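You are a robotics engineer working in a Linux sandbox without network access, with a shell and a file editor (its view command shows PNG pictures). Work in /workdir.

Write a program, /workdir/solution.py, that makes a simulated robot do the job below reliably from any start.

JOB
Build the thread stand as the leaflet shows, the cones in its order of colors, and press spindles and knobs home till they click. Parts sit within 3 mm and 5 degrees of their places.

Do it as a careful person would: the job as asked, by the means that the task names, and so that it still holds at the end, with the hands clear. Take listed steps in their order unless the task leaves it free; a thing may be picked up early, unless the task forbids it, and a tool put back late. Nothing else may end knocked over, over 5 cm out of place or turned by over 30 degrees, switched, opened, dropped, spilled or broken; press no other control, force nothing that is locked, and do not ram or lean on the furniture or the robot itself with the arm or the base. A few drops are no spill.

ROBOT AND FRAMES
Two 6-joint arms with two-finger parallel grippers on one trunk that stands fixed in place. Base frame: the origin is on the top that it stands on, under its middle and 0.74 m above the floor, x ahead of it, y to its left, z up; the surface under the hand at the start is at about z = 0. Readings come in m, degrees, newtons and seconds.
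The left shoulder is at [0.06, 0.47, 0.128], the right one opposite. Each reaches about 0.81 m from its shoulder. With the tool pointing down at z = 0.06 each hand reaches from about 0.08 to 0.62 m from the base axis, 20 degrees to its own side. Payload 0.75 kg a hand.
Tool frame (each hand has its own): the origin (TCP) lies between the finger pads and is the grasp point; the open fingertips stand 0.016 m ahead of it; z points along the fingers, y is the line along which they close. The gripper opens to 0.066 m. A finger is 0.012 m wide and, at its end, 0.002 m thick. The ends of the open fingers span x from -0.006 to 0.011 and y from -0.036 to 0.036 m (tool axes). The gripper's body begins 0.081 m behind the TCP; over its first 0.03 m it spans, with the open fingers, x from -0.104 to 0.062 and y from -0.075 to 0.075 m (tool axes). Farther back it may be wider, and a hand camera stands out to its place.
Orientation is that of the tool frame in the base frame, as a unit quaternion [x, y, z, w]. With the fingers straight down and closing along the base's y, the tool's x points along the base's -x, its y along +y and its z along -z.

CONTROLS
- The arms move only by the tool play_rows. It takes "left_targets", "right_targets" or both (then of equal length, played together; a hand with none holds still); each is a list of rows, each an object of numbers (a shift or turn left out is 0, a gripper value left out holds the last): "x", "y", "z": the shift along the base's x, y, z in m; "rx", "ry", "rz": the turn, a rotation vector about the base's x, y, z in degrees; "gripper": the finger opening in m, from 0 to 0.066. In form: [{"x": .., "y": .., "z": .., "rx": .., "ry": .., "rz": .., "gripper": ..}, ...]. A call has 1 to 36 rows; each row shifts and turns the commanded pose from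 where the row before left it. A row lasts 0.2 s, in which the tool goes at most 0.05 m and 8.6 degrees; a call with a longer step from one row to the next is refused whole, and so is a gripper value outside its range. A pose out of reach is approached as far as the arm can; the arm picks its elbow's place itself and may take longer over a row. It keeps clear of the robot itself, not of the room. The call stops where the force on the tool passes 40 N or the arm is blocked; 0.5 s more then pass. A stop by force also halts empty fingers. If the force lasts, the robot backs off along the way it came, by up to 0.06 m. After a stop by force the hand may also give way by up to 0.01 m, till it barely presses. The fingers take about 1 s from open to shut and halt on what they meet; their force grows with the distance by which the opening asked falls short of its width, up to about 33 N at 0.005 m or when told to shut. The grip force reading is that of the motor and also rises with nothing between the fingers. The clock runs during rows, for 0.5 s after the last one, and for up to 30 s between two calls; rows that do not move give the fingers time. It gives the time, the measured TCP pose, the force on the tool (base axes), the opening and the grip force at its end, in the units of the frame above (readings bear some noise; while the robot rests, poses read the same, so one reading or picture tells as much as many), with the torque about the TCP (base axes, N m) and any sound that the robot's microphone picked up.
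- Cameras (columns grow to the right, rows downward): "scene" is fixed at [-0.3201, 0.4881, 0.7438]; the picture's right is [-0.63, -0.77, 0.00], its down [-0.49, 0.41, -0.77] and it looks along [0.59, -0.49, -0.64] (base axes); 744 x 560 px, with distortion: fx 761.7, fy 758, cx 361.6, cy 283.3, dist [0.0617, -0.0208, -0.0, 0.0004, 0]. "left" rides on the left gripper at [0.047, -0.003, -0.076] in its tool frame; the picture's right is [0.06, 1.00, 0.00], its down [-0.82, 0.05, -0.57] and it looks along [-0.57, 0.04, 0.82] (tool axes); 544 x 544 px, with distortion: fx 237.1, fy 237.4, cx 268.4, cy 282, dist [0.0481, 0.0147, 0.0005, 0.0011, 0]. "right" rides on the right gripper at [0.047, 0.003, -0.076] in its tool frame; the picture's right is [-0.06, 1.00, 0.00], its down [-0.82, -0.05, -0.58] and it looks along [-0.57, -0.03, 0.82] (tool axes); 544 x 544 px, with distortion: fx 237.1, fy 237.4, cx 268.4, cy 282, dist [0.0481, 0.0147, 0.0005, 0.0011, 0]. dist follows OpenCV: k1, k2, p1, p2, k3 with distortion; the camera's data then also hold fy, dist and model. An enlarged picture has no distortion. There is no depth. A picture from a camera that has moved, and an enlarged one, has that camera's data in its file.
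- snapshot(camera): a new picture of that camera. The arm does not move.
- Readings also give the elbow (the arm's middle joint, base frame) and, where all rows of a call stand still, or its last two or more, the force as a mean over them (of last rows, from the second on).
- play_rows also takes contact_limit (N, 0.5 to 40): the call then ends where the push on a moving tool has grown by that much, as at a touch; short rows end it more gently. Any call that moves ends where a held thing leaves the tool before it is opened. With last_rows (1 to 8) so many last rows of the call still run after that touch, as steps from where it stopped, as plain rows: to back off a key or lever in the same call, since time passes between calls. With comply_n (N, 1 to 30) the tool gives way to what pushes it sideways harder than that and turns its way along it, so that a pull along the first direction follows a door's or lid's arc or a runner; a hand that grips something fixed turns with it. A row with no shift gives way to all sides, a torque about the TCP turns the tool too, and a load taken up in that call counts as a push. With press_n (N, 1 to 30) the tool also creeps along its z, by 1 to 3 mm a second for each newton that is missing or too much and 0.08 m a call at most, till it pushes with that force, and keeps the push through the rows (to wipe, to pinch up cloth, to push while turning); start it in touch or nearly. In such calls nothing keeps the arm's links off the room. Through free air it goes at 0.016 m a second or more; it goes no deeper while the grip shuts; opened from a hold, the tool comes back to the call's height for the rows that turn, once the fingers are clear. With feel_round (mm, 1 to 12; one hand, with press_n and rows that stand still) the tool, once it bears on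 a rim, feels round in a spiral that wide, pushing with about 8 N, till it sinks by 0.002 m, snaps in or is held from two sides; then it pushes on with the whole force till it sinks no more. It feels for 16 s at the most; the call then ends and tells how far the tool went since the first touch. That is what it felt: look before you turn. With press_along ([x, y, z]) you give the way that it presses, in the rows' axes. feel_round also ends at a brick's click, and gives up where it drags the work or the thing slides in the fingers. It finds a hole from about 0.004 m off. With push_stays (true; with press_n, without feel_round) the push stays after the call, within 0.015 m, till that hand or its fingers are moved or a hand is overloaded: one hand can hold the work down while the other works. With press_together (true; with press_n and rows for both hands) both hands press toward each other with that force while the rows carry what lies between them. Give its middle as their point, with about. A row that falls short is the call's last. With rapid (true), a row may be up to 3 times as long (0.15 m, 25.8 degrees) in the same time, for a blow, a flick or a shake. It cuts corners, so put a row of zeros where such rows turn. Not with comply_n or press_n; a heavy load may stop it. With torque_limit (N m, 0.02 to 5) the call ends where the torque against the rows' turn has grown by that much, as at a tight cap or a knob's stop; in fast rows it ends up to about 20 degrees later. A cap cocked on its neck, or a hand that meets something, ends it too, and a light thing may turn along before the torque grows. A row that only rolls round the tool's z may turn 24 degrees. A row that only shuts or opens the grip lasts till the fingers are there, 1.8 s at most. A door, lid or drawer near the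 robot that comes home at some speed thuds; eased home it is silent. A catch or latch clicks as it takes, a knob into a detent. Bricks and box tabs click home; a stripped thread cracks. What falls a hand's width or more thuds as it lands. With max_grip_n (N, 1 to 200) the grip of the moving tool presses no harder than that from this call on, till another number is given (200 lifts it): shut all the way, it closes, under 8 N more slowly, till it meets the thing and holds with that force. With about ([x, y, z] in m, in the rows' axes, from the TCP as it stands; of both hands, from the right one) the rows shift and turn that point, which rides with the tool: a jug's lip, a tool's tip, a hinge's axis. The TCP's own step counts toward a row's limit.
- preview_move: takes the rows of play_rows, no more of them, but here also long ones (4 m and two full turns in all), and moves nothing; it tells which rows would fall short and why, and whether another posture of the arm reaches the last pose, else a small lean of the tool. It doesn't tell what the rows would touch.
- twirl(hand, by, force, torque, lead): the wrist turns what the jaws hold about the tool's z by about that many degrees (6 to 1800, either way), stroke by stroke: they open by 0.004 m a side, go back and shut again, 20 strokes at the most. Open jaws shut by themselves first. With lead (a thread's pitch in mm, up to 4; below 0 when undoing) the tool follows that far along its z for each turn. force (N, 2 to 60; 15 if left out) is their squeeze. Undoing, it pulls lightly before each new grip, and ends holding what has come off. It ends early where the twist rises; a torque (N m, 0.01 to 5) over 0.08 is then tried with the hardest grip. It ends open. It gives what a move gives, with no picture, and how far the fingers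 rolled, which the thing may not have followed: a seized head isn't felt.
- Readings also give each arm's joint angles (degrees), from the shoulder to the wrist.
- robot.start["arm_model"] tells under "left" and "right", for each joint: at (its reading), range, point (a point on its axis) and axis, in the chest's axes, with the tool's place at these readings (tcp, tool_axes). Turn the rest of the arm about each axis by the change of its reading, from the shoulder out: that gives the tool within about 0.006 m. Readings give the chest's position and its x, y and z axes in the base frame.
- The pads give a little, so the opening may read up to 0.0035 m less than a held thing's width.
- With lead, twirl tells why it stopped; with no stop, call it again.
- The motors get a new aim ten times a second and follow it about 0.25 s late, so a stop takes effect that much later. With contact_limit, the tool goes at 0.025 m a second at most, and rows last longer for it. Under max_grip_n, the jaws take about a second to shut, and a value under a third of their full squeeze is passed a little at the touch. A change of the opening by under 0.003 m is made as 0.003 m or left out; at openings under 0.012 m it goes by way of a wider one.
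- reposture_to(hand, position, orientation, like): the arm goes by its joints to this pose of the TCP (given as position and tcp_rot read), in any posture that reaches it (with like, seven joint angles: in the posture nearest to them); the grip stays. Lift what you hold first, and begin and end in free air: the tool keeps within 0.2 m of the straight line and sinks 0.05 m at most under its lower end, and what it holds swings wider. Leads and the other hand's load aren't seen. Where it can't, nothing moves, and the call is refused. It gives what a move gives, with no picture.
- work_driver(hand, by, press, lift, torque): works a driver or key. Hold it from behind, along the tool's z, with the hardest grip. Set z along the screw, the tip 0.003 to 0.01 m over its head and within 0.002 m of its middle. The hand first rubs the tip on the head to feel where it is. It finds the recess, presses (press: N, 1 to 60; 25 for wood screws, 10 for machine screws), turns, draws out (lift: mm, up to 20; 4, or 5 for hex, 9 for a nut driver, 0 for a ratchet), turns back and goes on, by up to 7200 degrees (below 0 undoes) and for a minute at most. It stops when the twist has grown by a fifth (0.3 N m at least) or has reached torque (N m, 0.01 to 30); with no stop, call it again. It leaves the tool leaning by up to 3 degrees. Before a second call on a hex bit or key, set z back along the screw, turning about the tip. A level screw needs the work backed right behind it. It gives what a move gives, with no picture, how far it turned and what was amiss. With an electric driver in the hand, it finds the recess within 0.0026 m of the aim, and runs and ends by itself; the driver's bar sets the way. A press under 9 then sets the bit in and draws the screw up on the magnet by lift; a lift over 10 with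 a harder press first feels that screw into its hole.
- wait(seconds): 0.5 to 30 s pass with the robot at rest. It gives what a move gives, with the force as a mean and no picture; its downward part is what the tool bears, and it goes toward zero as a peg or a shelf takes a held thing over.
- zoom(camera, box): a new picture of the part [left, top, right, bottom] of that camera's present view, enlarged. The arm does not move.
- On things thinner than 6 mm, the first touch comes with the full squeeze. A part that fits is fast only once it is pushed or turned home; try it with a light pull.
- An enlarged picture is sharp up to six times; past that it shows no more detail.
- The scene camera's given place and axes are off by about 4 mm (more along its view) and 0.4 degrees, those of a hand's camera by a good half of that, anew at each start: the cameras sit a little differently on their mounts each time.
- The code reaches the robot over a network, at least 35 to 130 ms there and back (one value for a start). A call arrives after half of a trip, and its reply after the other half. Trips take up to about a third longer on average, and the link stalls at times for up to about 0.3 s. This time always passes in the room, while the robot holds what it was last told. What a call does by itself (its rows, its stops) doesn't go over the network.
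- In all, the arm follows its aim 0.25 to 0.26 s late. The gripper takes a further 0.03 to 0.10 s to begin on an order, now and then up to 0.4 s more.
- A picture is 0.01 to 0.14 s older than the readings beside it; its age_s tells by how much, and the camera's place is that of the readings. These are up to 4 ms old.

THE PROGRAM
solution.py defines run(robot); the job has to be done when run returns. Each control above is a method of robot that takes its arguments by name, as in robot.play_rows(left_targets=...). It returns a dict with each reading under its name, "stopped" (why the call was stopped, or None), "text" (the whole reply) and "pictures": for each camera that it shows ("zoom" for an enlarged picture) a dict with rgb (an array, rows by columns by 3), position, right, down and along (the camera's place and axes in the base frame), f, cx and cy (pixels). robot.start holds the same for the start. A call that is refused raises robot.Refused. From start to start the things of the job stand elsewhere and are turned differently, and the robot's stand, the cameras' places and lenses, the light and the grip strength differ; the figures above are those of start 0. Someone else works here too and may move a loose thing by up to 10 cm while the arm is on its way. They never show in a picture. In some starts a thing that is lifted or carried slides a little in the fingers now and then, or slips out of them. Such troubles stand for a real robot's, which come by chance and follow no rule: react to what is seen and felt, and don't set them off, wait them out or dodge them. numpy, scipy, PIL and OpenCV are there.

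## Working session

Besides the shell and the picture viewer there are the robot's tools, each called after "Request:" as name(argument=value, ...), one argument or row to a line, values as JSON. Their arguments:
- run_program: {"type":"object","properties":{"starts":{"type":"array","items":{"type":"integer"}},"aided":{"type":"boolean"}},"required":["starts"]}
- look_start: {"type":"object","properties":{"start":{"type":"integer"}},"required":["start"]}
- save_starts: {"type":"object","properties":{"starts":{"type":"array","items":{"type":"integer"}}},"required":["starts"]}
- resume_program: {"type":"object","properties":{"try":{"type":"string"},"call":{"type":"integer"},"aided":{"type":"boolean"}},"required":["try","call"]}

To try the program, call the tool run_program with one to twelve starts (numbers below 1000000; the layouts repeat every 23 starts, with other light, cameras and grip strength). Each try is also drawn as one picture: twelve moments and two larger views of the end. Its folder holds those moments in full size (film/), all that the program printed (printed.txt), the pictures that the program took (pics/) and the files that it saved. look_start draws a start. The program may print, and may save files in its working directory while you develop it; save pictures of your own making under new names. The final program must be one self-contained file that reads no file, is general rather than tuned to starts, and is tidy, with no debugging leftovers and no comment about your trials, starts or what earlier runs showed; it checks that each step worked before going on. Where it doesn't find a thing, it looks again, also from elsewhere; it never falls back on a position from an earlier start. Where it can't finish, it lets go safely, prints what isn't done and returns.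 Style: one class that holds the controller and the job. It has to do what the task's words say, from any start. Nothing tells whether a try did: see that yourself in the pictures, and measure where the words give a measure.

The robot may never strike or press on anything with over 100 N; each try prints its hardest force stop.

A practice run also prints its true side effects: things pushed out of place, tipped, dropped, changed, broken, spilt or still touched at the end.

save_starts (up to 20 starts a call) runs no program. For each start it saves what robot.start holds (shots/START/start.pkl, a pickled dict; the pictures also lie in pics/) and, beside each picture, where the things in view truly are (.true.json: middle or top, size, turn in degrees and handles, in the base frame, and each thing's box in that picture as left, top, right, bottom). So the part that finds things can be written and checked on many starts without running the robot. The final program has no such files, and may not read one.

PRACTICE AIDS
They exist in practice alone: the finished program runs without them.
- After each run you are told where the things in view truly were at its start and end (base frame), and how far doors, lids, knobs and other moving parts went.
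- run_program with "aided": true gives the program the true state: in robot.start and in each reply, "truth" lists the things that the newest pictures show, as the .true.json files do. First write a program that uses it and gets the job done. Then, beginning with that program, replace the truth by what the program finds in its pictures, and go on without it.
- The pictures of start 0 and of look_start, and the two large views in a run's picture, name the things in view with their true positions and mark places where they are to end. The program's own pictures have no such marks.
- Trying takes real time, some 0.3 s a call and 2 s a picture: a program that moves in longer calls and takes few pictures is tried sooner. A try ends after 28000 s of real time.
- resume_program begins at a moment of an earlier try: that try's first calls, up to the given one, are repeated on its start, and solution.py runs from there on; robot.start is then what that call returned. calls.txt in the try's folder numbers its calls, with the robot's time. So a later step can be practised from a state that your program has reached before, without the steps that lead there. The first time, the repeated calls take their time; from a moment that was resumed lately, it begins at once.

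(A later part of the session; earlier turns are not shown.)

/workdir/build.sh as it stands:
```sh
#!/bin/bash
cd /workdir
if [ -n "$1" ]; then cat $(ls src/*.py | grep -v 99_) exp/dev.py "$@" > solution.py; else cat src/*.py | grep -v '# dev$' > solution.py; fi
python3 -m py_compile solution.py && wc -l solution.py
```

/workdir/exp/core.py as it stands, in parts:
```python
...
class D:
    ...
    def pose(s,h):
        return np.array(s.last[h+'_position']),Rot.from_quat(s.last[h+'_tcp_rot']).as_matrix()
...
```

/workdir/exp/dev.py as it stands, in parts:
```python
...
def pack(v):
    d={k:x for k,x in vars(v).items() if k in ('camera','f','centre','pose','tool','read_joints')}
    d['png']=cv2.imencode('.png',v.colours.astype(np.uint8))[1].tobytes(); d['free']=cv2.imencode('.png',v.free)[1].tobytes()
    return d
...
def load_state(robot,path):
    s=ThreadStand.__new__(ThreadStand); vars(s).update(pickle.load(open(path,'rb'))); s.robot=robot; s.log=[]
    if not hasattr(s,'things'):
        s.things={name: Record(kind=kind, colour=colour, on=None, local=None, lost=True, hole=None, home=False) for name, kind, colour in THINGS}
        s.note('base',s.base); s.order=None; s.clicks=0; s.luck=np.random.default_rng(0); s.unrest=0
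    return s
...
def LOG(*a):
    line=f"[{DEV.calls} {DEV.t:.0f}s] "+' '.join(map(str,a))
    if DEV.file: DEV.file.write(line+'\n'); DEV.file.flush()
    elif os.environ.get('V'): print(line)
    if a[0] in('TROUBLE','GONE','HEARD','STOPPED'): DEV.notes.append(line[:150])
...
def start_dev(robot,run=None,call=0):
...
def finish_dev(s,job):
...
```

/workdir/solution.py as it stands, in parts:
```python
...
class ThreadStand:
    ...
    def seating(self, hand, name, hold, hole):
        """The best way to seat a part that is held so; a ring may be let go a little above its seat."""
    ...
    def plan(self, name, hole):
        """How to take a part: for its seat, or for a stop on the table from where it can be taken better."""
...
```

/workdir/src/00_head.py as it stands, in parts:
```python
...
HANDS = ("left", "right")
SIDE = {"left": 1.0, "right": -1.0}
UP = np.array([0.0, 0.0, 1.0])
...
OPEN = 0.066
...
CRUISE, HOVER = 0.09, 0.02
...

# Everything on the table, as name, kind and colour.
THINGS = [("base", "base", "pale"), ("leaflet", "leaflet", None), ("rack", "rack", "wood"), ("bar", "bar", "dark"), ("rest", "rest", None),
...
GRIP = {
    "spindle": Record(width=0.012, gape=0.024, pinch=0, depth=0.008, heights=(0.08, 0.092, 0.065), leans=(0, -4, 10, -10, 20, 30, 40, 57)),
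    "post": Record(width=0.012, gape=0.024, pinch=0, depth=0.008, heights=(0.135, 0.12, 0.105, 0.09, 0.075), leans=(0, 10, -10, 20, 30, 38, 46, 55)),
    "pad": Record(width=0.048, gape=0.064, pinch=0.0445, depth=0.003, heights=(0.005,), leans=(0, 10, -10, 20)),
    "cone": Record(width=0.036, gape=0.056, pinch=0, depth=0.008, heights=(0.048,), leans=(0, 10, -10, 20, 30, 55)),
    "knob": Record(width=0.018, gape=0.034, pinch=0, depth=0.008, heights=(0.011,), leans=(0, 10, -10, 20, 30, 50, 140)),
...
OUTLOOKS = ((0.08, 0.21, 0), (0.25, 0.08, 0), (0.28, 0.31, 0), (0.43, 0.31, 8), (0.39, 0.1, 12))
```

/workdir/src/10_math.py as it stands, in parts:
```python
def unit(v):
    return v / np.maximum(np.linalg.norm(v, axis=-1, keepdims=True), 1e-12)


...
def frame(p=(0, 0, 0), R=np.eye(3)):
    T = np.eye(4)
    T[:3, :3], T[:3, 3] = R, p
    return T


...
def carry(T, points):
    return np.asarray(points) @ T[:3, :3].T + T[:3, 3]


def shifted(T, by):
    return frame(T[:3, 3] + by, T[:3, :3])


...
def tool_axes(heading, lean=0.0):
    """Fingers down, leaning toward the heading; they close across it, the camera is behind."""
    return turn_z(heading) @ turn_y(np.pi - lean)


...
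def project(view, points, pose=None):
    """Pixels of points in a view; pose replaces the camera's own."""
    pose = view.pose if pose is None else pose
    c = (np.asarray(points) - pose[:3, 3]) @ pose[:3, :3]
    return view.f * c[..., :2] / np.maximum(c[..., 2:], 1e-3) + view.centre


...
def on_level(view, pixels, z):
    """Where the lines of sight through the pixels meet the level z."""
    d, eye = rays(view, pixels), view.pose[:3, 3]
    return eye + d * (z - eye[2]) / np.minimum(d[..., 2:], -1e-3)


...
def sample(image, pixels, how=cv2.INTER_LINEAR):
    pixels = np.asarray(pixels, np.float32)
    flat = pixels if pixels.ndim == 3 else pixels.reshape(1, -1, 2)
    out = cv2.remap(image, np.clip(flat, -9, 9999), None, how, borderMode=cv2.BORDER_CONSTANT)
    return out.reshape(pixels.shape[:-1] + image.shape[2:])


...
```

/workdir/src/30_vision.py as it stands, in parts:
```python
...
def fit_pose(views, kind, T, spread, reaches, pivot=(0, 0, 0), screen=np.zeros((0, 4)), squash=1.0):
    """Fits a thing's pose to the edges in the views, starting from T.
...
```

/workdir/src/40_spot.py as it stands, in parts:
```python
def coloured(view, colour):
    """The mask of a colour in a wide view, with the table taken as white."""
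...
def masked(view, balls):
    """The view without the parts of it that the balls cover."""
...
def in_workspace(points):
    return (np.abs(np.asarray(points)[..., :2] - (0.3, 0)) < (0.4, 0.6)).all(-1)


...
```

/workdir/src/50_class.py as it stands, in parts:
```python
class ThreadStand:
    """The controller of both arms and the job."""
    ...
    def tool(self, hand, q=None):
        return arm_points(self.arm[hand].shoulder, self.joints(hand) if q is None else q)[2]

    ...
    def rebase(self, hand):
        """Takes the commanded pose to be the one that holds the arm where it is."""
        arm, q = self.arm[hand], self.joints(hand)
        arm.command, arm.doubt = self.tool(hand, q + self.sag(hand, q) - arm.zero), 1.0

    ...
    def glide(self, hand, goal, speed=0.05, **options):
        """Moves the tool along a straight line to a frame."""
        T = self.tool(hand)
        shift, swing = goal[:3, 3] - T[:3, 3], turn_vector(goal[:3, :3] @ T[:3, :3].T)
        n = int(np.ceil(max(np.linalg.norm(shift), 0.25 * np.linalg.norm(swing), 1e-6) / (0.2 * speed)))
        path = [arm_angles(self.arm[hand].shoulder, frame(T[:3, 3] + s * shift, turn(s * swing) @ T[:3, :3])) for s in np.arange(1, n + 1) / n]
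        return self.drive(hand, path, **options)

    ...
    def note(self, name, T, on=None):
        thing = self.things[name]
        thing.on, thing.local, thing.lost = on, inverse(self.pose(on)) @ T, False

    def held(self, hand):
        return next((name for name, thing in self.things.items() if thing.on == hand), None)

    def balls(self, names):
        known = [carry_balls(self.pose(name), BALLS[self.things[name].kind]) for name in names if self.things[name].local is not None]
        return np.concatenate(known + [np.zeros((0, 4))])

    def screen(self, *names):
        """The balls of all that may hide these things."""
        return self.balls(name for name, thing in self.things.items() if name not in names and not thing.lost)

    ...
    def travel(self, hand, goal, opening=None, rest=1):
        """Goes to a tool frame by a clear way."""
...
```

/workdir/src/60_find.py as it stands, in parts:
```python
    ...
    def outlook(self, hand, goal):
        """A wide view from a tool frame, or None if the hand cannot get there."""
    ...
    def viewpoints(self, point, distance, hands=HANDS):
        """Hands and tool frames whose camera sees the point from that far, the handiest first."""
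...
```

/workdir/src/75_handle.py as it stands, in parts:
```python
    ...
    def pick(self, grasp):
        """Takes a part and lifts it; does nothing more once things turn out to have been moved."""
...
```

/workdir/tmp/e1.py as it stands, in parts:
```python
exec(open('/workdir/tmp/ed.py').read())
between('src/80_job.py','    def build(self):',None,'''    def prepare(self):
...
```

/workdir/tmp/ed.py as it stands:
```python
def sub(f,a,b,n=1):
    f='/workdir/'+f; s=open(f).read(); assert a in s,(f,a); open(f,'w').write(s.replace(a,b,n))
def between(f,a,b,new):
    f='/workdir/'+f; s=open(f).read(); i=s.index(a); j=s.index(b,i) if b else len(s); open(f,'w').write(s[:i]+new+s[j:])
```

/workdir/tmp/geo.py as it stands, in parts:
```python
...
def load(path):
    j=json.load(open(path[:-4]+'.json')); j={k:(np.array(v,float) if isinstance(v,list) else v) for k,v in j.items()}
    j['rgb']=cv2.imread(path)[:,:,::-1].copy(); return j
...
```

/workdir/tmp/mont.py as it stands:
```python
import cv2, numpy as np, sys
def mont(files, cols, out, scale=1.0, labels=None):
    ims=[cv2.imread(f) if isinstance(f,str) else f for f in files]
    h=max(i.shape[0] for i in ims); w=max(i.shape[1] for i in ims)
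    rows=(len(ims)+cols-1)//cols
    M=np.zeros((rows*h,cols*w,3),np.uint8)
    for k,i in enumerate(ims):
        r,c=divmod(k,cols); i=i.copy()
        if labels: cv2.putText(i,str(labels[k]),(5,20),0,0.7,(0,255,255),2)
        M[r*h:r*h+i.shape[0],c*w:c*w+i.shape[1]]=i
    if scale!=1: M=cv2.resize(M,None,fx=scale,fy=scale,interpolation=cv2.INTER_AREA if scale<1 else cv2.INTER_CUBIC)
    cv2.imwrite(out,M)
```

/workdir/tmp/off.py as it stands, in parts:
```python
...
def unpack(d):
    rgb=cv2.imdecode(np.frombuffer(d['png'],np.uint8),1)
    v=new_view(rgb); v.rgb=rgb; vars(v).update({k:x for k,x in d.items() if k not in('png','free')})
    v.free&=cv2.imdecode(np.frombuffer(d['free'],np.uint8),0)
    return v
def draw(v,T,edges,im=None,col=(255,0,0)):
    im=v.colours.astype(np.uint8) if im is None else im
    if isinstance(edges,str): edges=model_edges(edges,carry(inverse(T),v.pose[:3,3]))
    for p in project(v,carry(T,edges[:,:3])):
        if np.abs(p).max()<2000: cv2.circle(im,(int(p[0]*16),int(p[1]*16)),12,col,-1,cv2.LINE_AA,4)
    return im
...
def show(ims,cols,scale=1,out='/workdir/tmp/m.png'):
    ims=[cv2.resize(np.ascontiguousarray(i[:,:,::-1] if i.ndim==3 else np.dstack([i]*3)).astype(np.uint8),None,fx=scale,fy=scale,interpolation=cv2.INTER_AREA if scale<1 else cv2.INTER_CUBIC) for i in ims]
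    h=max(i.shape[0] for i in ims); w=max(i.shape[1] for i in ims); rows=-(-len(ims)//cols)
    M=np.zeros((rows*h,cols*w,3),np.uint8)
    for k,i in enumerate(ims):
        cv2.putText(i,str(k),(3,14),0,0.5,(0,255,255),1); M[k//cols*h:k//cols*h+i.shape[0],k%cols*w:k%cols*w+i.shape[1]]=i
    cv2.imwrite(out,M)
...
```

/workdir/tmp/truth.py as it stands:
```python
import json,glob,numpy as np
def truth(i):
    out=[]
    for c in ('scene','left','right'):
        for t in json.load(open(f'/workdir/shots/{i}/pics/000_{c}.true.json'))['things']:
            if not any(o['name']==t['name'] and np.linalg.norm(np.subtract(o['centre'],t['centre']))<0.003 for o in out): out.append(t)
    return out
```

View /workdir/runs/037_start28/film.png

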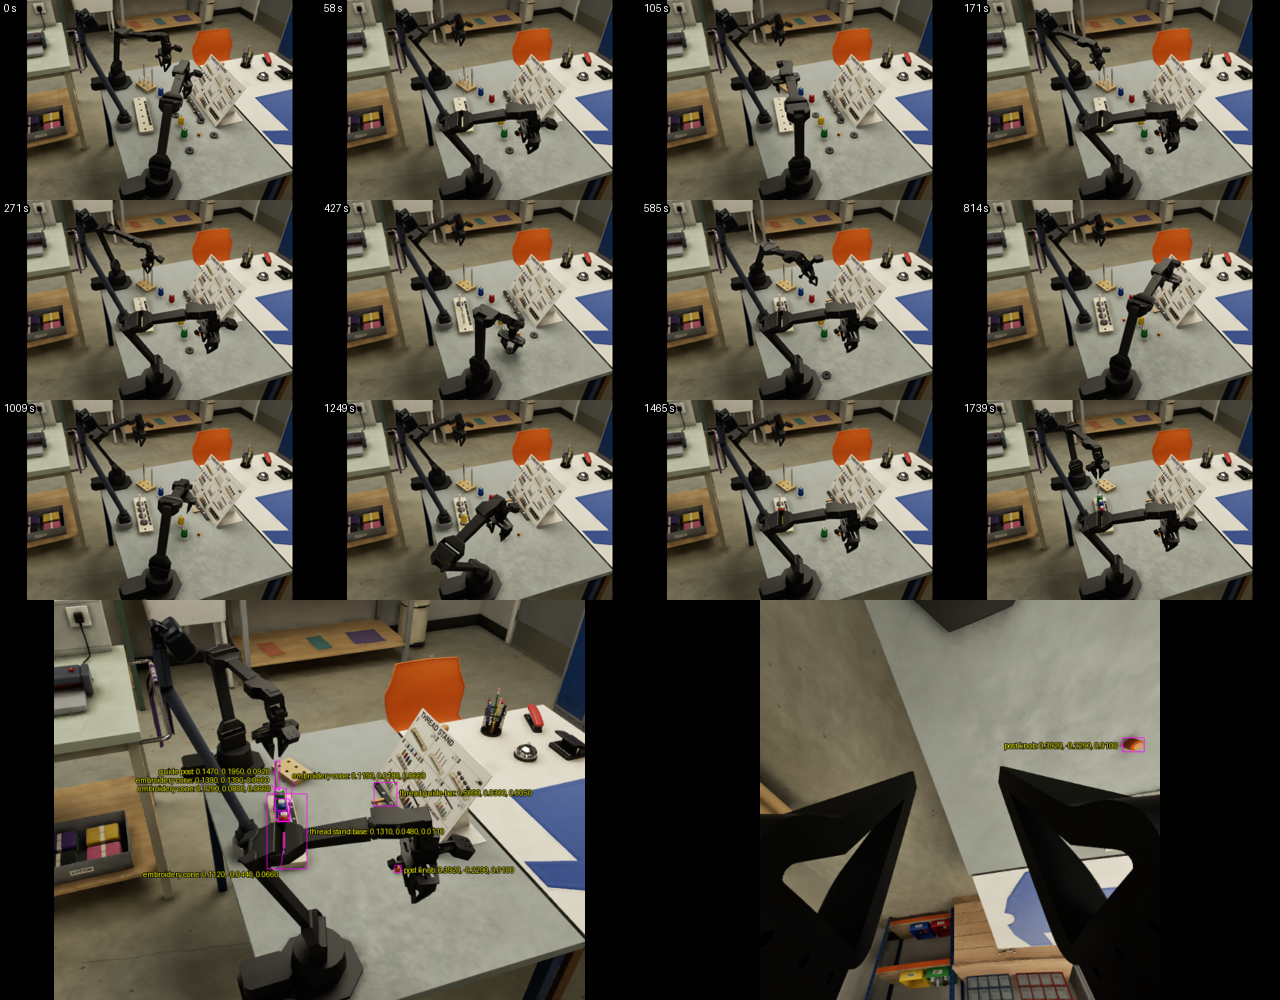

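```bash
cd /workdir && cat > exp/drop.py <<'EOF'
def run(robot):
    run_=os.environ.get('RUN') or RUN_
    s=start_dev(robot,run_,76)
    data=[]
    rng=np.random.default_rng(SEED)
    class R2:
        def __init__(q,r): q.r=r; q.Refused=r.Refused; q.truth=None
        def __getattr__(q,k):
            def call(**kw):
                out=getattr(q.r,k)(**kw); q.truth=out.get('truth',q.truth); return out
            return call
    s.robot=R2(s.robot)
    def shot(hand,T,tag):
        v=s.outlook(hand,T)
        if v is not None:
            tr=s.robot.snapshot(camera=hand).get('truth')
            data.append(dict(tag=tag,view=pack(v),truth=tr,things=pickle.dumps(s.things)))
            pickle.dump(data,open('drops.pkl','wb'))
    def job():
        for kind,hole in PLAN:
            try:
                plans=[s.plan(n,hole) for n in s.things if s.things[n].kind==kind and not s.things[n].lost and s.things[n].hole is None]
                g=min(filter(None,plans),key=lambda g:g.total); s.pick(g); h=g.hand
                if not s.held(h): continue
                name=g.name
                goal=s.seating(h,name,s.things[name].local,hole).hover if not g.stop else shifted(g.stop.tool,CRUISE*UP)
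                play=ThreadStand.play
                def cut(self,hand,rows,**o):
                    k=int(len(rows)*rng.uniform(0.25,0.95))
                    rows=[dict(r) for r in rows[:k+3]]; rows[k]['gripper']=min(GRIP[kind].width+0.012,OPEN)
                    play(self,hand,rows,**o); s.rebase(hand); raise RuntimeError('cut')
                ThreadStand.play=cut
                try: s.travel(h,goal,rest=3)
                except RuntimeError: pass
                ThreadStand.play=play
                P=s.pose(name); LOG('dropped',name,P[:3,3]*1e3)
                s.note(name,shifted(P,-P[2,3]*UP)); s.things[name].lost=True; s.things[name].hole=-1
                s.glide(h,shifted(s.tool(h),0.02*UP),0.05,rest=15)
                p=s.pose(name)[:3,3]; seen=[]
                for hand,T in s.viewpoints(p,0.27):
                    d=unit((T@s.arm[hand].mount)[:3,3]-p)
                    if all(d@e<0.93 for e in seen) and len(seen)<3:
                        seen.append(d); shot(hand,T,name)
            except RuntimeError as e: LOG('TROUBLE',e)
        for hand in HANDS:
            for x,y,lean in OUTLOOKS: shot(hand,frame((x, SIDE[hand] * y, 0.28), tool_axes(0, np.radians(lean))),'end')
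    finish_dev(s,job)
EOF
cat > exp/p.py <<'EOF'
RUN_='037_start24'; SEED=1
PLAN=[('cone',2),('spindle',3),('spindle',1),('pad',3),('cone',3),('knob',5),('post',0),('spindle',4),('knob',5),('cone',2),('post',5),('bar',0)]
EOF
./build.sh exp/p.py exp/drop.py
```

```text
1680 solution.py
```

Request:
resume_program(
  try="037_start24",
  call=76,
  aided=true,
)

```text
start 24: the program crashed; ended at 156 s after 0 calls; force stops 0; side effects: none; picture: runs/038_start24/film.png
truly, at the start (base frame, m): thread stand base middle [0.262, -0.024, 0.011], turned -87.0 degrees; felt pad middle [0.4, -0.06, 0.005], turned 110.0 degrees; embroidery cone middle [0.328, -0.312, 0.035], turned 16.0 degrees; felt pad middle [0.159, -0.339, 0.005], turned 75.0 degrees; embroidery cone middle [0.309, 0.249, 0.035], turned -86.0 degrees; felt pad middle [0.445, -0.171, 0.005], turned -73.0 degrees; embroidery cone middle [0.141, -0.249, 0.035], turned -74.0 degrees; felt pad middle [0.425, -0.431, 0.005], turned 124.0 degrees; embroidery cone middle [0.122, 0.136, 0.035], turned -126.0 degrees; thread guide bar middle [0.473, 0.059, 0.017], turned -86.0 degrees; guide post middle [0.227, 0.373, 0.091], turned -85.0 degrees; guide post middle [0.235, 0.283, 0.091], turned -85.0 degrees; spindle middle [0.183, 0.369, 0.053], turned -85.0 degrees; spindle middle [0.187, 0.324, 0.053], turned -85.0 degrees; spindle middle [0.191, 0.28, 0.053], turned -85.0 degrees; spindle middle [0.231, 0.328, 0.053], turned -85.0 degrees
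truly, at the end (base frame, m): thread stand base middle [0.262, -0.024, 0.011], turned -87.0 degrees; felt pad middle [0.4, -0.06, 0.005], turned 110.0 degrees; embroidery cone middle [0.328, -0.312, 0.035], turned 16.0 degrees; felt pad middle [0.159, -0.339, 0.005], turned 75.0 degrees; embroidery cone middle [0.309, 0.249, 0.035], turned -86.0 degrees; felt pad middle [0.445, -0.171, 0.005], turned -73.0 degrees; embroidery cone middle [0.141, -0.249, 0.035], turned -74.0 degrees; felt pad middle [0.425, -0.431, 0.005], turned 124.0 degrees; embroidery cone middle [0.122, 0.136, 0.035], turned -126.0 degrees; thread guide bar middle [0.473, 0.059, 0.017], turned -86.0 degrees; guide post middle [0.227, 0.373, 0.091], turned -85.0 degrees; guide post middle [0.235, 0.283, 0.091], turned -85.0 degrees; spindle middle [0.183, 0.369, 0.053], turned -85.0 degrees; spindle middle [0.187, 0.324, 0.053], turned -85.0 degrees; spindle middle [0.191, 0.28, 0.053], turned -85.0 degrees; spindle middle [0.231, 0.328, 0.053], turned -85.0 degrees
Traceback (most recent call last):
  File "solution.py", line 1636, in run
    s=start_dev(robot,run_,76)
  File "solution.py", line 1623, in start_dev
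    return resume(robot,run,f'state_{call}.pkl' if os.path.exists(f'/workdir/runs/{run}/state_{call}.pkl') else 'state.pkl')
  File "solution.py", line 1572, in resume
    s=load_state(robot,f'/workdir/runs/{run}/{name}'); s.state=robot.start; s.views=[]
  File "solution.py", line 1566, in load_state
    s=ThreadStand.__new__(ThreadStand); vars(s).update(pickle.load(open(path,'rb'))); s.robot=robot; s.log=[]
                                                                   ~~~~^^^^^^^^^^^
FileNotFoundError: [Errno 2] No such file or directory: '/workdir/runs/037_start24/state.pkl'
```

```bash
cd /workdir && for s in 24 25 26 27 28 29; do echo $s $(grep "checkpoint surveyed" runs/037_start$s/log.txt); done; sed -i 's/s=start_dev(robot,run_,76)/s=start_dev(robot,run_,CALL_)/' exp/drop.py
```

```text
24 [79 159s] checkpoint surveyed
25 [76 153s] checkpoint surveyed
26 [79 158s] checkpoint surveyed
27 [76 157s] checkpoint surveyed
28 [76 153s] checkpoint surveyed
29 [76 152s] checkpoint surveyed
```

```bash
cd /workdir && sed -i "s/SEED=1/SEED=1; CALL_=79/" exp/p.py && ./build.sh exp/p.py exp/drop.py
```

```text
1680 solution.py
```

Request:
resume_program(
  try="037_start24",
  call=79,
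  aided=true,
)

```text
start 24: the program ran to its end; ended at 652 s after 262 calls; force stops 0; side effects: none; picture: runs/039_start24/film.png
truly, at the start (base frame, m): thread stand base middle [0.262, -0.024, 0.011], turned -87.0 degrees; felt pad middle [0.4, -0.06, 0.005], turned 110.0 degrees; embroidery cone middle [0.328, -0.312, 0.035], turned 16.0 degrees; felt pad middle [0.159, -0.339, 0.005], turned 75.0 degrees; embroidery cone middle [0.309, 0.249, 0.035], turned -86.0 degrees; felt pad middle [0.445, -0.171, 0.005], turned -73.0 degrees; embroidery cone middle [0.141, -0.249, 0.035], turned -74.0 degrees; felt pad middle [0.425, -0.431, 0.005], turned 124.0 degrees; embroidery cone middle [0.122, 0.136, 0.035], turned -126.0 degrees; thread guide bar middle [0.473, 0.059, 0.017], turned -86.0 degrees; guide post middle [0.227, 0.373, 0.091], turned -85.0 degrees; guide post middle [0.235, 0.283, 0.091], turned -85.0 degrees; spindle middle [0.183, 0.369, 0.053], turned -85.0 degrees; spindle middle [0.187, 0.324, 0.053], turned -85.0 degrees; spindle middle [0.191, 0.28, 0.053], turned -85.0 degrees; spindle middle [0.231, 0.328, 0.053], turned -85.0 degrees
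truly, at the end (base frame, m): thread stand base middle [0.262, -0.024, 0.011], turned -87.0 degrees; felt pad middle [0.416, -0.087, 0.005], turned 83.0 degrees; embroidery cone middle [0.364, -0.169, 0.035], turned 23.0 degrees; felt pad middle [0.159, -0.339, 0.005], turned 75.0 degrees; embroidery cone middle [0.309, 0.249, 0.035], turned -86.0 degrees; felt pad middle [0.445, -0.171, 0.005], turned -73.0 degrees; embroidery cone middle [0.392, -0.042, 0.018], turned 139.0 degrees; felt pad middle [0.425, -0.431, 0.005], turned 124.0 degrees; embroidery cone middle [0.139, 0.068, 0.018], turned -93.0 degrees; thread guide bar middle [0.488, 0.059, 0.017], turned -88.0 degrees; guide post middle [0.423, 0.054, 0.006], turned 6.0 degrees; guide post middle [0.276, 0.081, 0.027], turned -173.0 degrees; spindle middle [0.109, -0.105, 0.006], turned 175.0 degrees; spindle middle [0.246, -0.078, 0.027], turned -146.0 degrees; spindle middle [0.206, 0.201, 0.006], turned 4.0 degrees; post knob middle [0.161, -0.008, 0.009], turned 67.0 degrees
[93 181s] HEARD heard: thud
[207 407s] HEARD heard: thud
[256 513s] HEARD heard: thud
[278 556s] HEARD heard: thud
[300 595s] HEARD heard: thud
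finished calls 341 cpu 31
```

```bash
cd /workdir && grep "dropped\|pick" runs/039_start24/log.txt; cat > tmp/dv.py <<'EOF'
exec(open('/workdir/tmp/off.py').read())
D=pickle.load(open(f'/workdir/runs/{sys.argv[1]}/drops.pkl','rb'))
print(len(D),[d['tag'] for d in D])
print(D[-8]['truth'][:3] if D[-8]['truth'] else None)
show([unpack(D[int(k)]['view']).rgb for k in sys.argv[2:]],3,0.9)
EOF
python3 tmp/dv.py 039_start24 -10 -9 -7 -6 -4 -1
```

```text
[79 0s] pick green cone left lean 10 cost 0.2 
[93 181s] dropped green cone [261.61   4.   120.58]
[104 200s] pick spindle 4 left lean 10 cost 2.2 
[116 234s] dropped spindle 4 [268.37 -53.91  41.72]
[128 261s] pick spindle 3 left lean 0 cost 1.7 
[138 284s] dropped spindle 3 [233.19 197.6   99.27]
[148 298s] pick pad 3 right lean 0 cost 0.2 
[152 309s] pick blue cone right lean 0 cost 0.1 
[162 328s] dropped blue cone [279.74 -30.43 119.93]
[173 348s] pick knob 2 right lean 0 cost 0.0 
[187 371s] dropped knob 2 [ 250.22 -149.67  155.82]
[197 386s] pick post 2 left lean 0 cost 0.0 
[207 407s] dropped post 2 [267.15 118.08 109.99]
[219 433s] pick spindle 1 left lean 30 cost 2.3 
[231 456s] dropped spindle 1 [ 274.47 -118.28   44.46]
[244 489s] pick knob 1 right lean 0 cost 0.2 
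[247 494s] pick yellow cone right lean 10 cost 0.8 
[256 513s] dropped yellow cone [ 347.16 -100.62  124.47]
[267 533s] pick post 1 left lean 38 cost 4.8 
[278 556s] dropped post 1 [411.14  86.2  117.  ]
[288 574s] pick bar left lean 35 cost 4.4 
[300 595s] dropped bar [478.05  58.31 193.71]
40 ['green cone', 'green cone', 'green cone', 'spindle 4', 'spindle 4', 'spindle 4', 'spindle 3', 'spindle 3', 'spindle 3', 'blue cone', 'blue cone', 'blue cone', 'knob 2', 'knob 2', 'knob 2', 'post 2', 'post 2', 'post 2', 'spindle 1', 'spindle 1', 'spindle 1', 'yellow cone', 'yellow cone', 'yellow cone', 'post 1', 'post 1', 'post 1', 'bar', 'bar', 'bar', 'end', 'end', 'end', 'end', 'end', 'end', 'end', 'end', 'end', 'end']
[{'name': 'thread stand base', 'centre': [0.262, -0.024, 0.011], 'size': [0.336, 0.084, 0.021], 'yaw': -87.0, 'tilt': 0, 'foot_top_z': [0.0, 0.021]}, {'name': 'felt pad', 'centre': [0.416, -0.087, 0.005], 'size': [0.048, 0.048, 0.01], 'yaw': 83.0, 'tilt': 0, 'foot_top_z': [0.0, 0.01]}, {'name': 'embroidery cone', 'centre': [0.364, -0.169, 0.035], 'size': [0.044, 0.042, 0.07], 'yaw': 23.0, 'tilt': 0, 'foot_top_z': [0.0, 0.07]}]
```

View /workdir/tmp/m.png

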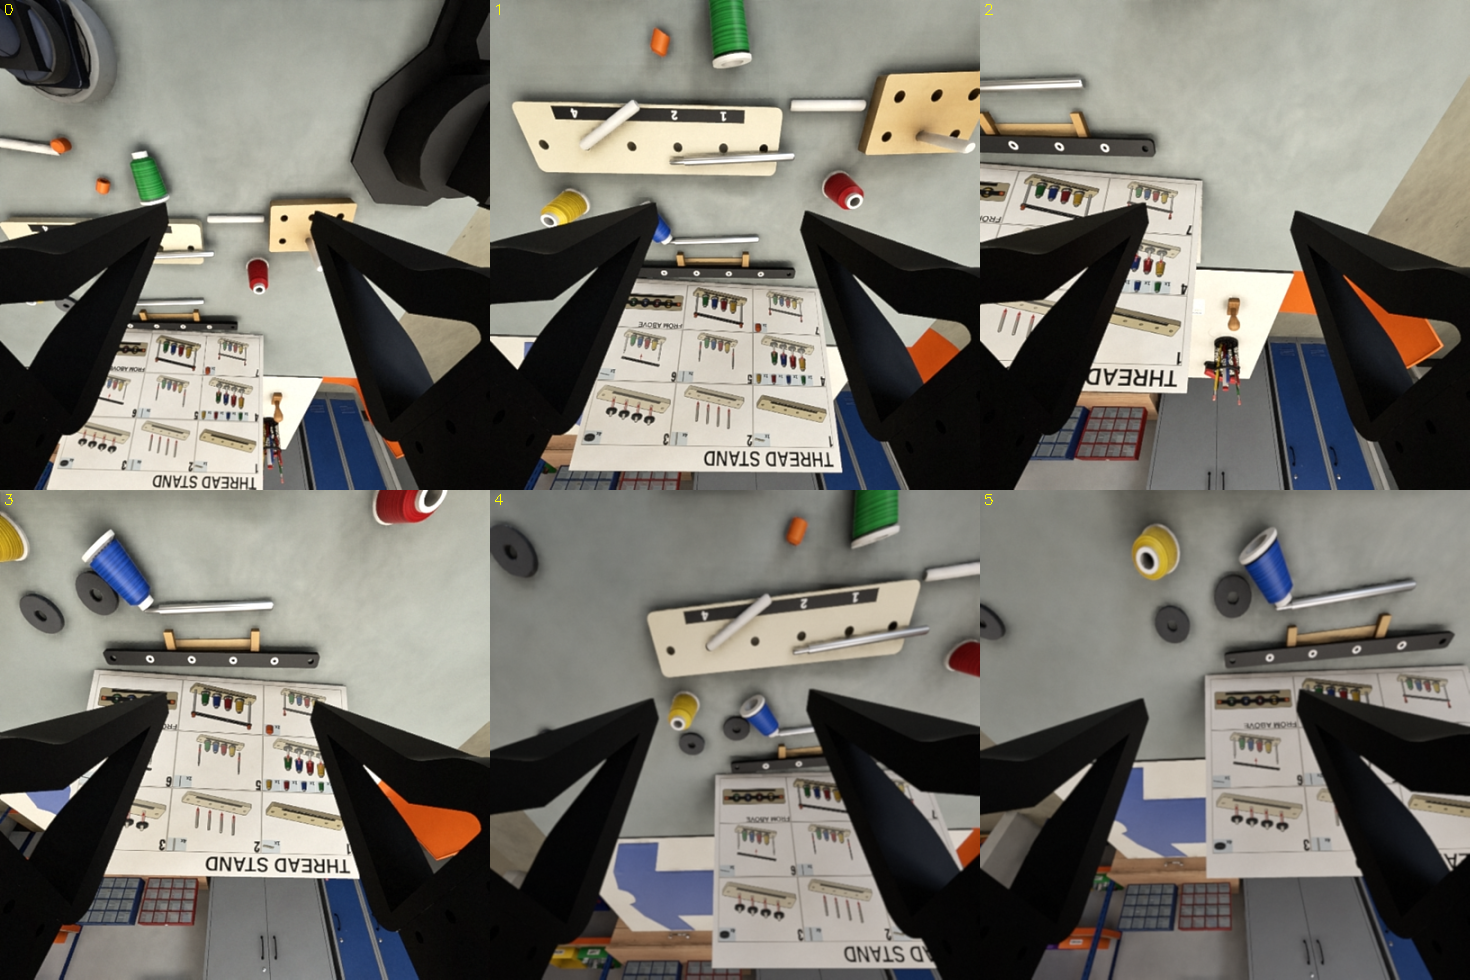

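```bash
cd /workdir && cat > tmp/ev.py <<'EOF'
exec(open('/workdir/tmp/off.py').read())
D=pickle.load(open(f'/workdir/runs/039_start24/drops.pkl','rb'))
ims=[]
for k in (-9,-4,16,25):
    v=unpack(D[k]['view'])
    size=int(0.03*v.f/v.pose[2,3])|1
    blue=cv2.blur(v.colours[...,2],(2,2)); K=np.ones((size,size),np.uint8)
    ground=cv2.morphologyEx(blue,cv2.MORPH_OPEN,K)
    e=np.clip((blue-ground)/(ground+20)/0.12-0.3,0,1)*v.free
    g=cv2.medianBlur(v.colours.astype(np.uint8),int(size*1.5)|1).astype(float)
    e2=np.clip(np.abs(v.colours-g).max(2)/(g.mean(2)+20)/0.1-0.3,0,1)*v.free
    ims+=[v.rgb[:330],e[:330]*255,e2[:330]*255]
show(ims,3,0.9)
EOF
python3 tmp/ev.py
```

```text
(no output)
```

View /workdir/tmp/m.png

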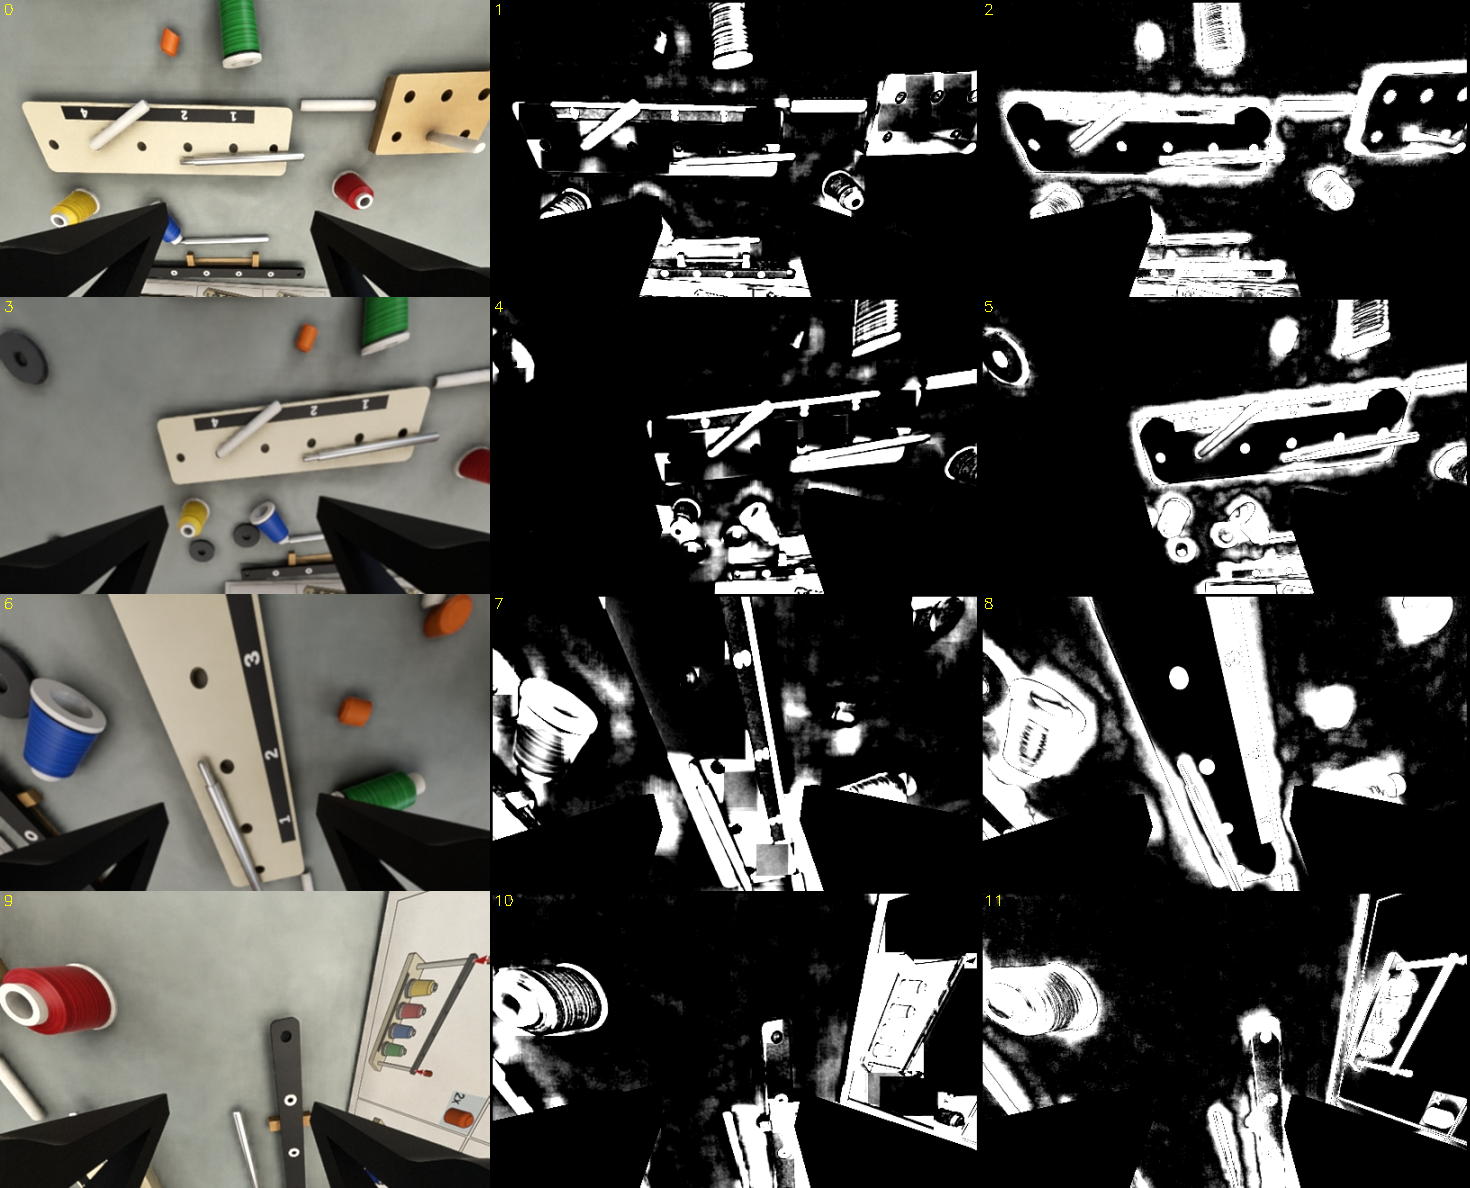

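```bash
cd /workdir && cat > src/45_stray.py <<'EOF'


def evidence(view, colour, screen):
    """The view, with pictures that are high on a thing of that colour; a rod is known as a light streak."""
    light = np.float32(coloured(view, colour)) if colour else np.log(view.colours[..., 2] + 20) / 0.15
    view, mm = masked(view, screen), 0.001 * view.f / view.pose[2, 3]
    light, kernel = cv2.GaussianBlur(light, (0, 0), 0.8 * mm), np.ones((int(3 * mm) | 1,) * 2)
    view.inner, view.outer = cv2.dilate(light, kernel), cv2.erode(light, kernel)
    view.seeds = np.argwhere((light - cv2.blur(light, (int((120 if colour else 30) * mm),) * 2) > 0.4) & (view.free > 0))[:, ::-1]
    return view


def likeness(views, kind, middles, axes):
    """How well rollers with those middles and axes stand out in the views, judged on lines across them."""
    _, half, radius = ROLLER[kind]
    along, weights = np.r_[np.linspace(-0.88, 0.88, 9), -1, 1], np.r_[np.ones(9), -2, -2]
    hits, looks = 0, 4
    for view in views:
        sight = unit(middles - view.pose[:3, 3])
        across, facing = unit(np.cross(axes, sight)), np.abs((axes * sight).sum(1, keepdims=True))
        straight, cap = half * np.sqrt(1.0001 - facing ** 2), radius * facing + 1e-4
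        width = radius * np.sqrt(1 - np.clip((np.abs(along) * (straight + cap) - straight) / cap, 0, 0.88) ** 2)
        lines = (middles[:, None] + (along * half)[:, None] * axes[:, None]
                 + (along * cap + 0.005 * np.trunc(along))[..., None] * np.cross(sight, across)[:, None])
        rises, shown = [], sight @ view.pose[:3, 2:3] > 0.4
        for side in (-across[:, None], across[:, None]):
            inner, outer = (project(view, lines + (width + extra)[..., None] * side) for extra in (-0.004, 0.0015))
            rises.append(sample(view.inner, inner) - sample(view.outer, outer))
            shown = shown & (sample(view.free, inner, cv2.INTER_NEAREST) > 0) & (sample(view.free, outer, cv2.INTER_NEAREST) > 0)
        hits, looks = hits + (np.clip(np.minimum(*rises), 0, 1) * shown) @ weights, looks + shown[:, :9].sum(1)
    return hits / looks


def roller_poses(views, kind, luck):
    """The likeliest poses of a part that may lie any way up, each with its likeness."""
    middle, half, radius = ROLLER[kind]
    points = [on_level(view, view.seeds[luck.integers(len(view.seeds), size=n)], 0.004 + luck.exponential(0.025, (n, 1)).clip(0, 0.12))
              for view in views for n in [30000 // len(views)] if len(view.seeds)]
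    points = np.concatenate(points + [np.zeros((0, 3))])
    points = points[in_workspace(points)]
    if len(points) < 50:
        return []
    axes = unit(luck.normal(size=points.shape) * np.array([(1, 1, 0), (1, 1, 0), (1, 1, 0.3), (1, 1, 1), (0.01, 0.01, 1)])[luck.integers(5, size=len(points))])
    middles, size = points + luck.uniform(-0.5, 0.5, (len(points), 1)) * half * axes, max(half, radius)
    for step in (0.01, 0.008, 0.006, 0.004, 0.003, 0.002, 0.001, 0):
        middles[:, 2] = np.maximum(middles[:, 2], half * np.abs(axes[:, 2]) + (kind != "bar") * radius * np.hypot(*axes.T[:2]) - 0.001)
        scores = likeness(views, kind, middles, axes)
        best = np.argsort(-scores)[:150] if step == 0.01 else scores.reshape(-1, 20).argmax(1) + 20 * np.arange(len(scores) // 20)
        middles, axes, scores = (np.repeat(values[best], 20, 0) for values in (middles, axes, scores))
        shakes = step * luck.random((len(axes), 1)) * (np.arange(len(axes)) % 20 > 0)[:, None]
        middles = middles + shakes * (0.6 * luck.normal(size=axes.shape) + half / 0.03 * axes * luck.normal(size=shakes.shape))
        axes = unit(axes + 0.6 * shakes / size * luck.normal(size=axes.shape))
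    kept = []
    for k in 20 * np.argsort(-scores[::20]):
        if all(np.linalg.norm(middles[k] - middles[j]) + size * np.linalg.norm(np.cross(axes[k], axes[j])) > min(0.01, size / 2) for j in kept):
            kept.append(k)
    return [(scores[k], frame(middles[k], axis_frame(kind, way * axes[k])) @ frame(-middle * UP)) for k in kept[:12] for way in (1, -1)]


def axis_frame(kind, axis):
    """The axes of a part with that long or turning axis, its y level."""
    y = unit(np.cross(UP, axis) + (0, 1e-6, 0))
    x = unit(np.cross(y, axis))
    return np.stack([axis, np.cross(-x, axis), -x] if kind == "bar" else [x, np.cross(axis, x), axis], 1)
EOF
python3 - <<'EOF'
exec(open('/workdir/tmp/ed.py').read())
sub('src/00_head.py','# Everything on the table','''# Each part taken roughly as a roller: the height of its middle, half its length and its radius (m).
ROLLER = {"spindle": (0.048, 0.048, 0.006), "post": (0.0855, 0.0855, 0.006), "pad": (0.005, 0.005, 0.024),
          "cone": (0.034, 0.026, 0.019), "knob": (0.01, 0.01, 0.009), "bar": (0.0045, 0.16, 0.011)}

# Everything on the table''')
EOF
cat > tmp/st.py <<'EOF'
exec(open('/workdir/tmp/off.py').read())
import time
D=pickle.load(open(f'/workdir/runs/039_start24/drops.pkl','rb'))
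s=load_state(None,'/workdir/runs/039_start24/state_341.pkl')
ims=[]; luck=np.random.default_rng(0)
def go(name,ks):
    vs=[unpack(D[k]['view']) for k in ks]; s.things=pickle.loads(D[ks[0]]['things']); th=s.things[name]
    t=time.time()
    known=np.r_[s.fixtures['trunk'],s.balls(n for n,o in s.things.items() if not o.lost and (n=='leaflet' or (o.colour==th.colour if th.colour else n not in('base','rack','rest'))))]
    ev=[evidence(v,th.colour,known) for v in vs]
    c=roller_poses(ev,th.kind,luck); t1=time.time()-t
    mid,half,r=ROLLER[th.kind]; size=max(half,r)
    fits=[fit_pose(vs,th.kind,T,(0.004,0.004,0.004,0.004/size,0.004/size,0.004/size*(th.kind=='bar')),(0.005,0.003,0.0015,0.001),mid*UP,s.screen(name)) for _,T in c]
    order=np.argsort([-f.share*(f.count>40) for f in fits])
    print(name,ks,'%.1f %.1fs'%(t1,time.time()-t),'like',np.array([a for a,_ in c[::2]][:6]))
    for k in order[:3]: print('    ',k,round(c[k][0],2),round(fits[k].share,2),fits[k].count,carry(fits[k].pose,mid*UP)*1e3,fits[k].pose[:3,2])
    for v in vs[:2]:
        im=v.rgb.copy()
        if len(c): draw(v,c[0][1],th.kind,im,(0,0,255)); draw(v,fits[order[0]].pose,th.kind,im)
        ims.append(im[:400])
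for g in map(int,sys.argv[1:]):
    go(D[3*g]['tag'],list(range(3*g,3*g+3)))
show(ims,4,0.68)
EOF
python3 tmp/st.py 0 1 2 3 4 5 6 7 8 9
```

```text
green cone [0, 1, 2] 0.8 2.0s like [0.66 0.62 0.56 0.56 0.55 0.52]
     7 0.56 0.72 172 [142.29  71.84  18.05] [-0.98 -0.2  -0.07]
     1 0.66 0.71 171 [142.29  71.83  18.04] [-0.98 -0.2  -0.07]
     18 0.46 0.36 83 [142.22  71.46  16.99] [-0.98 -0.1   0.17]
spindle 4 [3, 4, 5] 1.0 2.0s like [0.84 0.83 0.82 0.81 0.78 0.77]
     1 0.84 0.58 231 [271.67 -66.74  26.41] [-0.3   0.95 -0.01]
     4 0.82 0.58 214 [272.33 -68.94  26.13] [ 0.3  -0.95 -0.03]
     0 0.84 0.52 192 [271.16 -65.52  25.49] [ 0.31 -0.95  0.05]
spindle 3 [6, 7, 8] 1.1 2.3s like [0.86 0.86 0.85 0.85 0.83 0.83]
     4 0.85 0.72 270 [209.8  205.36   5.66] [ 0.08 -1.   -0.02]
     1 0.86 0.71 265 [209.59 206.5    5.72] [ 0.06 -1.    0.02]
     5 0.85 0.69 257 [209.96 204.05   5.45] [-0.08  1.    0.03]
blue cone [9, 10, 11] 0.9 2.1s like [0.54 0.47 0.46 0.44 0.42 0.41]
     1 0.54 0.59 147 [393.08 -40.35  17.32] [ 0.83  0.55 -0.07]
     2 0.47 0.55 127 [396.41 -38.24  16.32] [ 0.83  0.54 -0.1 ]
     8 0.42 0.34 84 [390.71 -35.43  20.88] [ 0.91  0.32 -0.25]
knob 2 [12, 13, 14] 0.7 1.4s like [0.68 0.68 0.68 0.68 0.68 0.68]
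     4 0.68 0.74 53 [178.22 -38.35  30.59] [-0.26  0.8  -0.53]
     21 0.67 0.69 61 [166.78 -10.48  12.1 ] [ 0.47  0.64 -0.61]
     8 0.68 0.67 51 [182.11 -57.41  43.37] [-0.35  0.79 -0.5 ]
post 2 [15, 16, 17] 1.1 2.4s like [0.8  0.78 0.78 0.76 0.74 0.73]
     19 0.69 0.68 89 [193.42 462.45 103.35] [-0.09  0.99  0.06]
     22 0.68 0.54 76 [317.27 533.17  58.21] [ 0.12  0.79 -0.6 ]
     4 0.78 0.48 158 [296.09  61.77  18.74] [-0.05  1.    0.01]
spindle 1 [18, 19, 20] 1.3 2.2s like [0.83 0.82 0.82 0.82 0.81 0.81]
     17 0.79 0.64 54 [279.94  77.84  16.9 ] [ 0.13 -0.99 -0.03]
     22 0.79 0.58 90 [231.66 -99.2    4.94] [ 0.06 -1.   -0.07]
     16 0.79 0.58 54 [280.46  78.3   15.84] [-0.11  0.99  0.01]
yellow cone [21, 22, 23] 0.8 1.3s like [0.77 0.49 0.47 0.43]
     0 0.77 0.57 367 [ 365.71 -166.25   34.25] [0.01 0.   1.  ]
     1 0.77 0.31 111 [ 365.12 -165.7    27.46] [-0.05 -0.05 -1.  ]
     5 0.47 0.23 72 [ 370.01 -179.33   23.5 ] [ 0.37 -0.93  0.01]
post 1 [24, 25, 26] 0.9 1.9s like [0.86 0.7  0.7  0.69 0.69 0.67]
     4 0.7 0.62 90 [205.97 238.34   3.52] [-0.07  1.   -0.  ]
     17 0.67 0.62 90 [205.79 238.25   2.96] [-0.07  1.   -0.01]
     20 0.65 0.59 80 [207.81 214.25   4.29] [-0.06  1.    0.02]
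bar [27, 28, 29] 0.9 2.0s like [0.57 0.57 0.56 0.56 0.54 0.54]
     19 0.52 0.5 338 [490.88  67.24  14.13] [0. 0. 1.]
     18 0.52 0.5 337 [490.88  67.24  14.13] [0. 0. 1.]
     0 0.57 0.5 336 [490.89  67.23  14.11] [0. 0. 1.]
```

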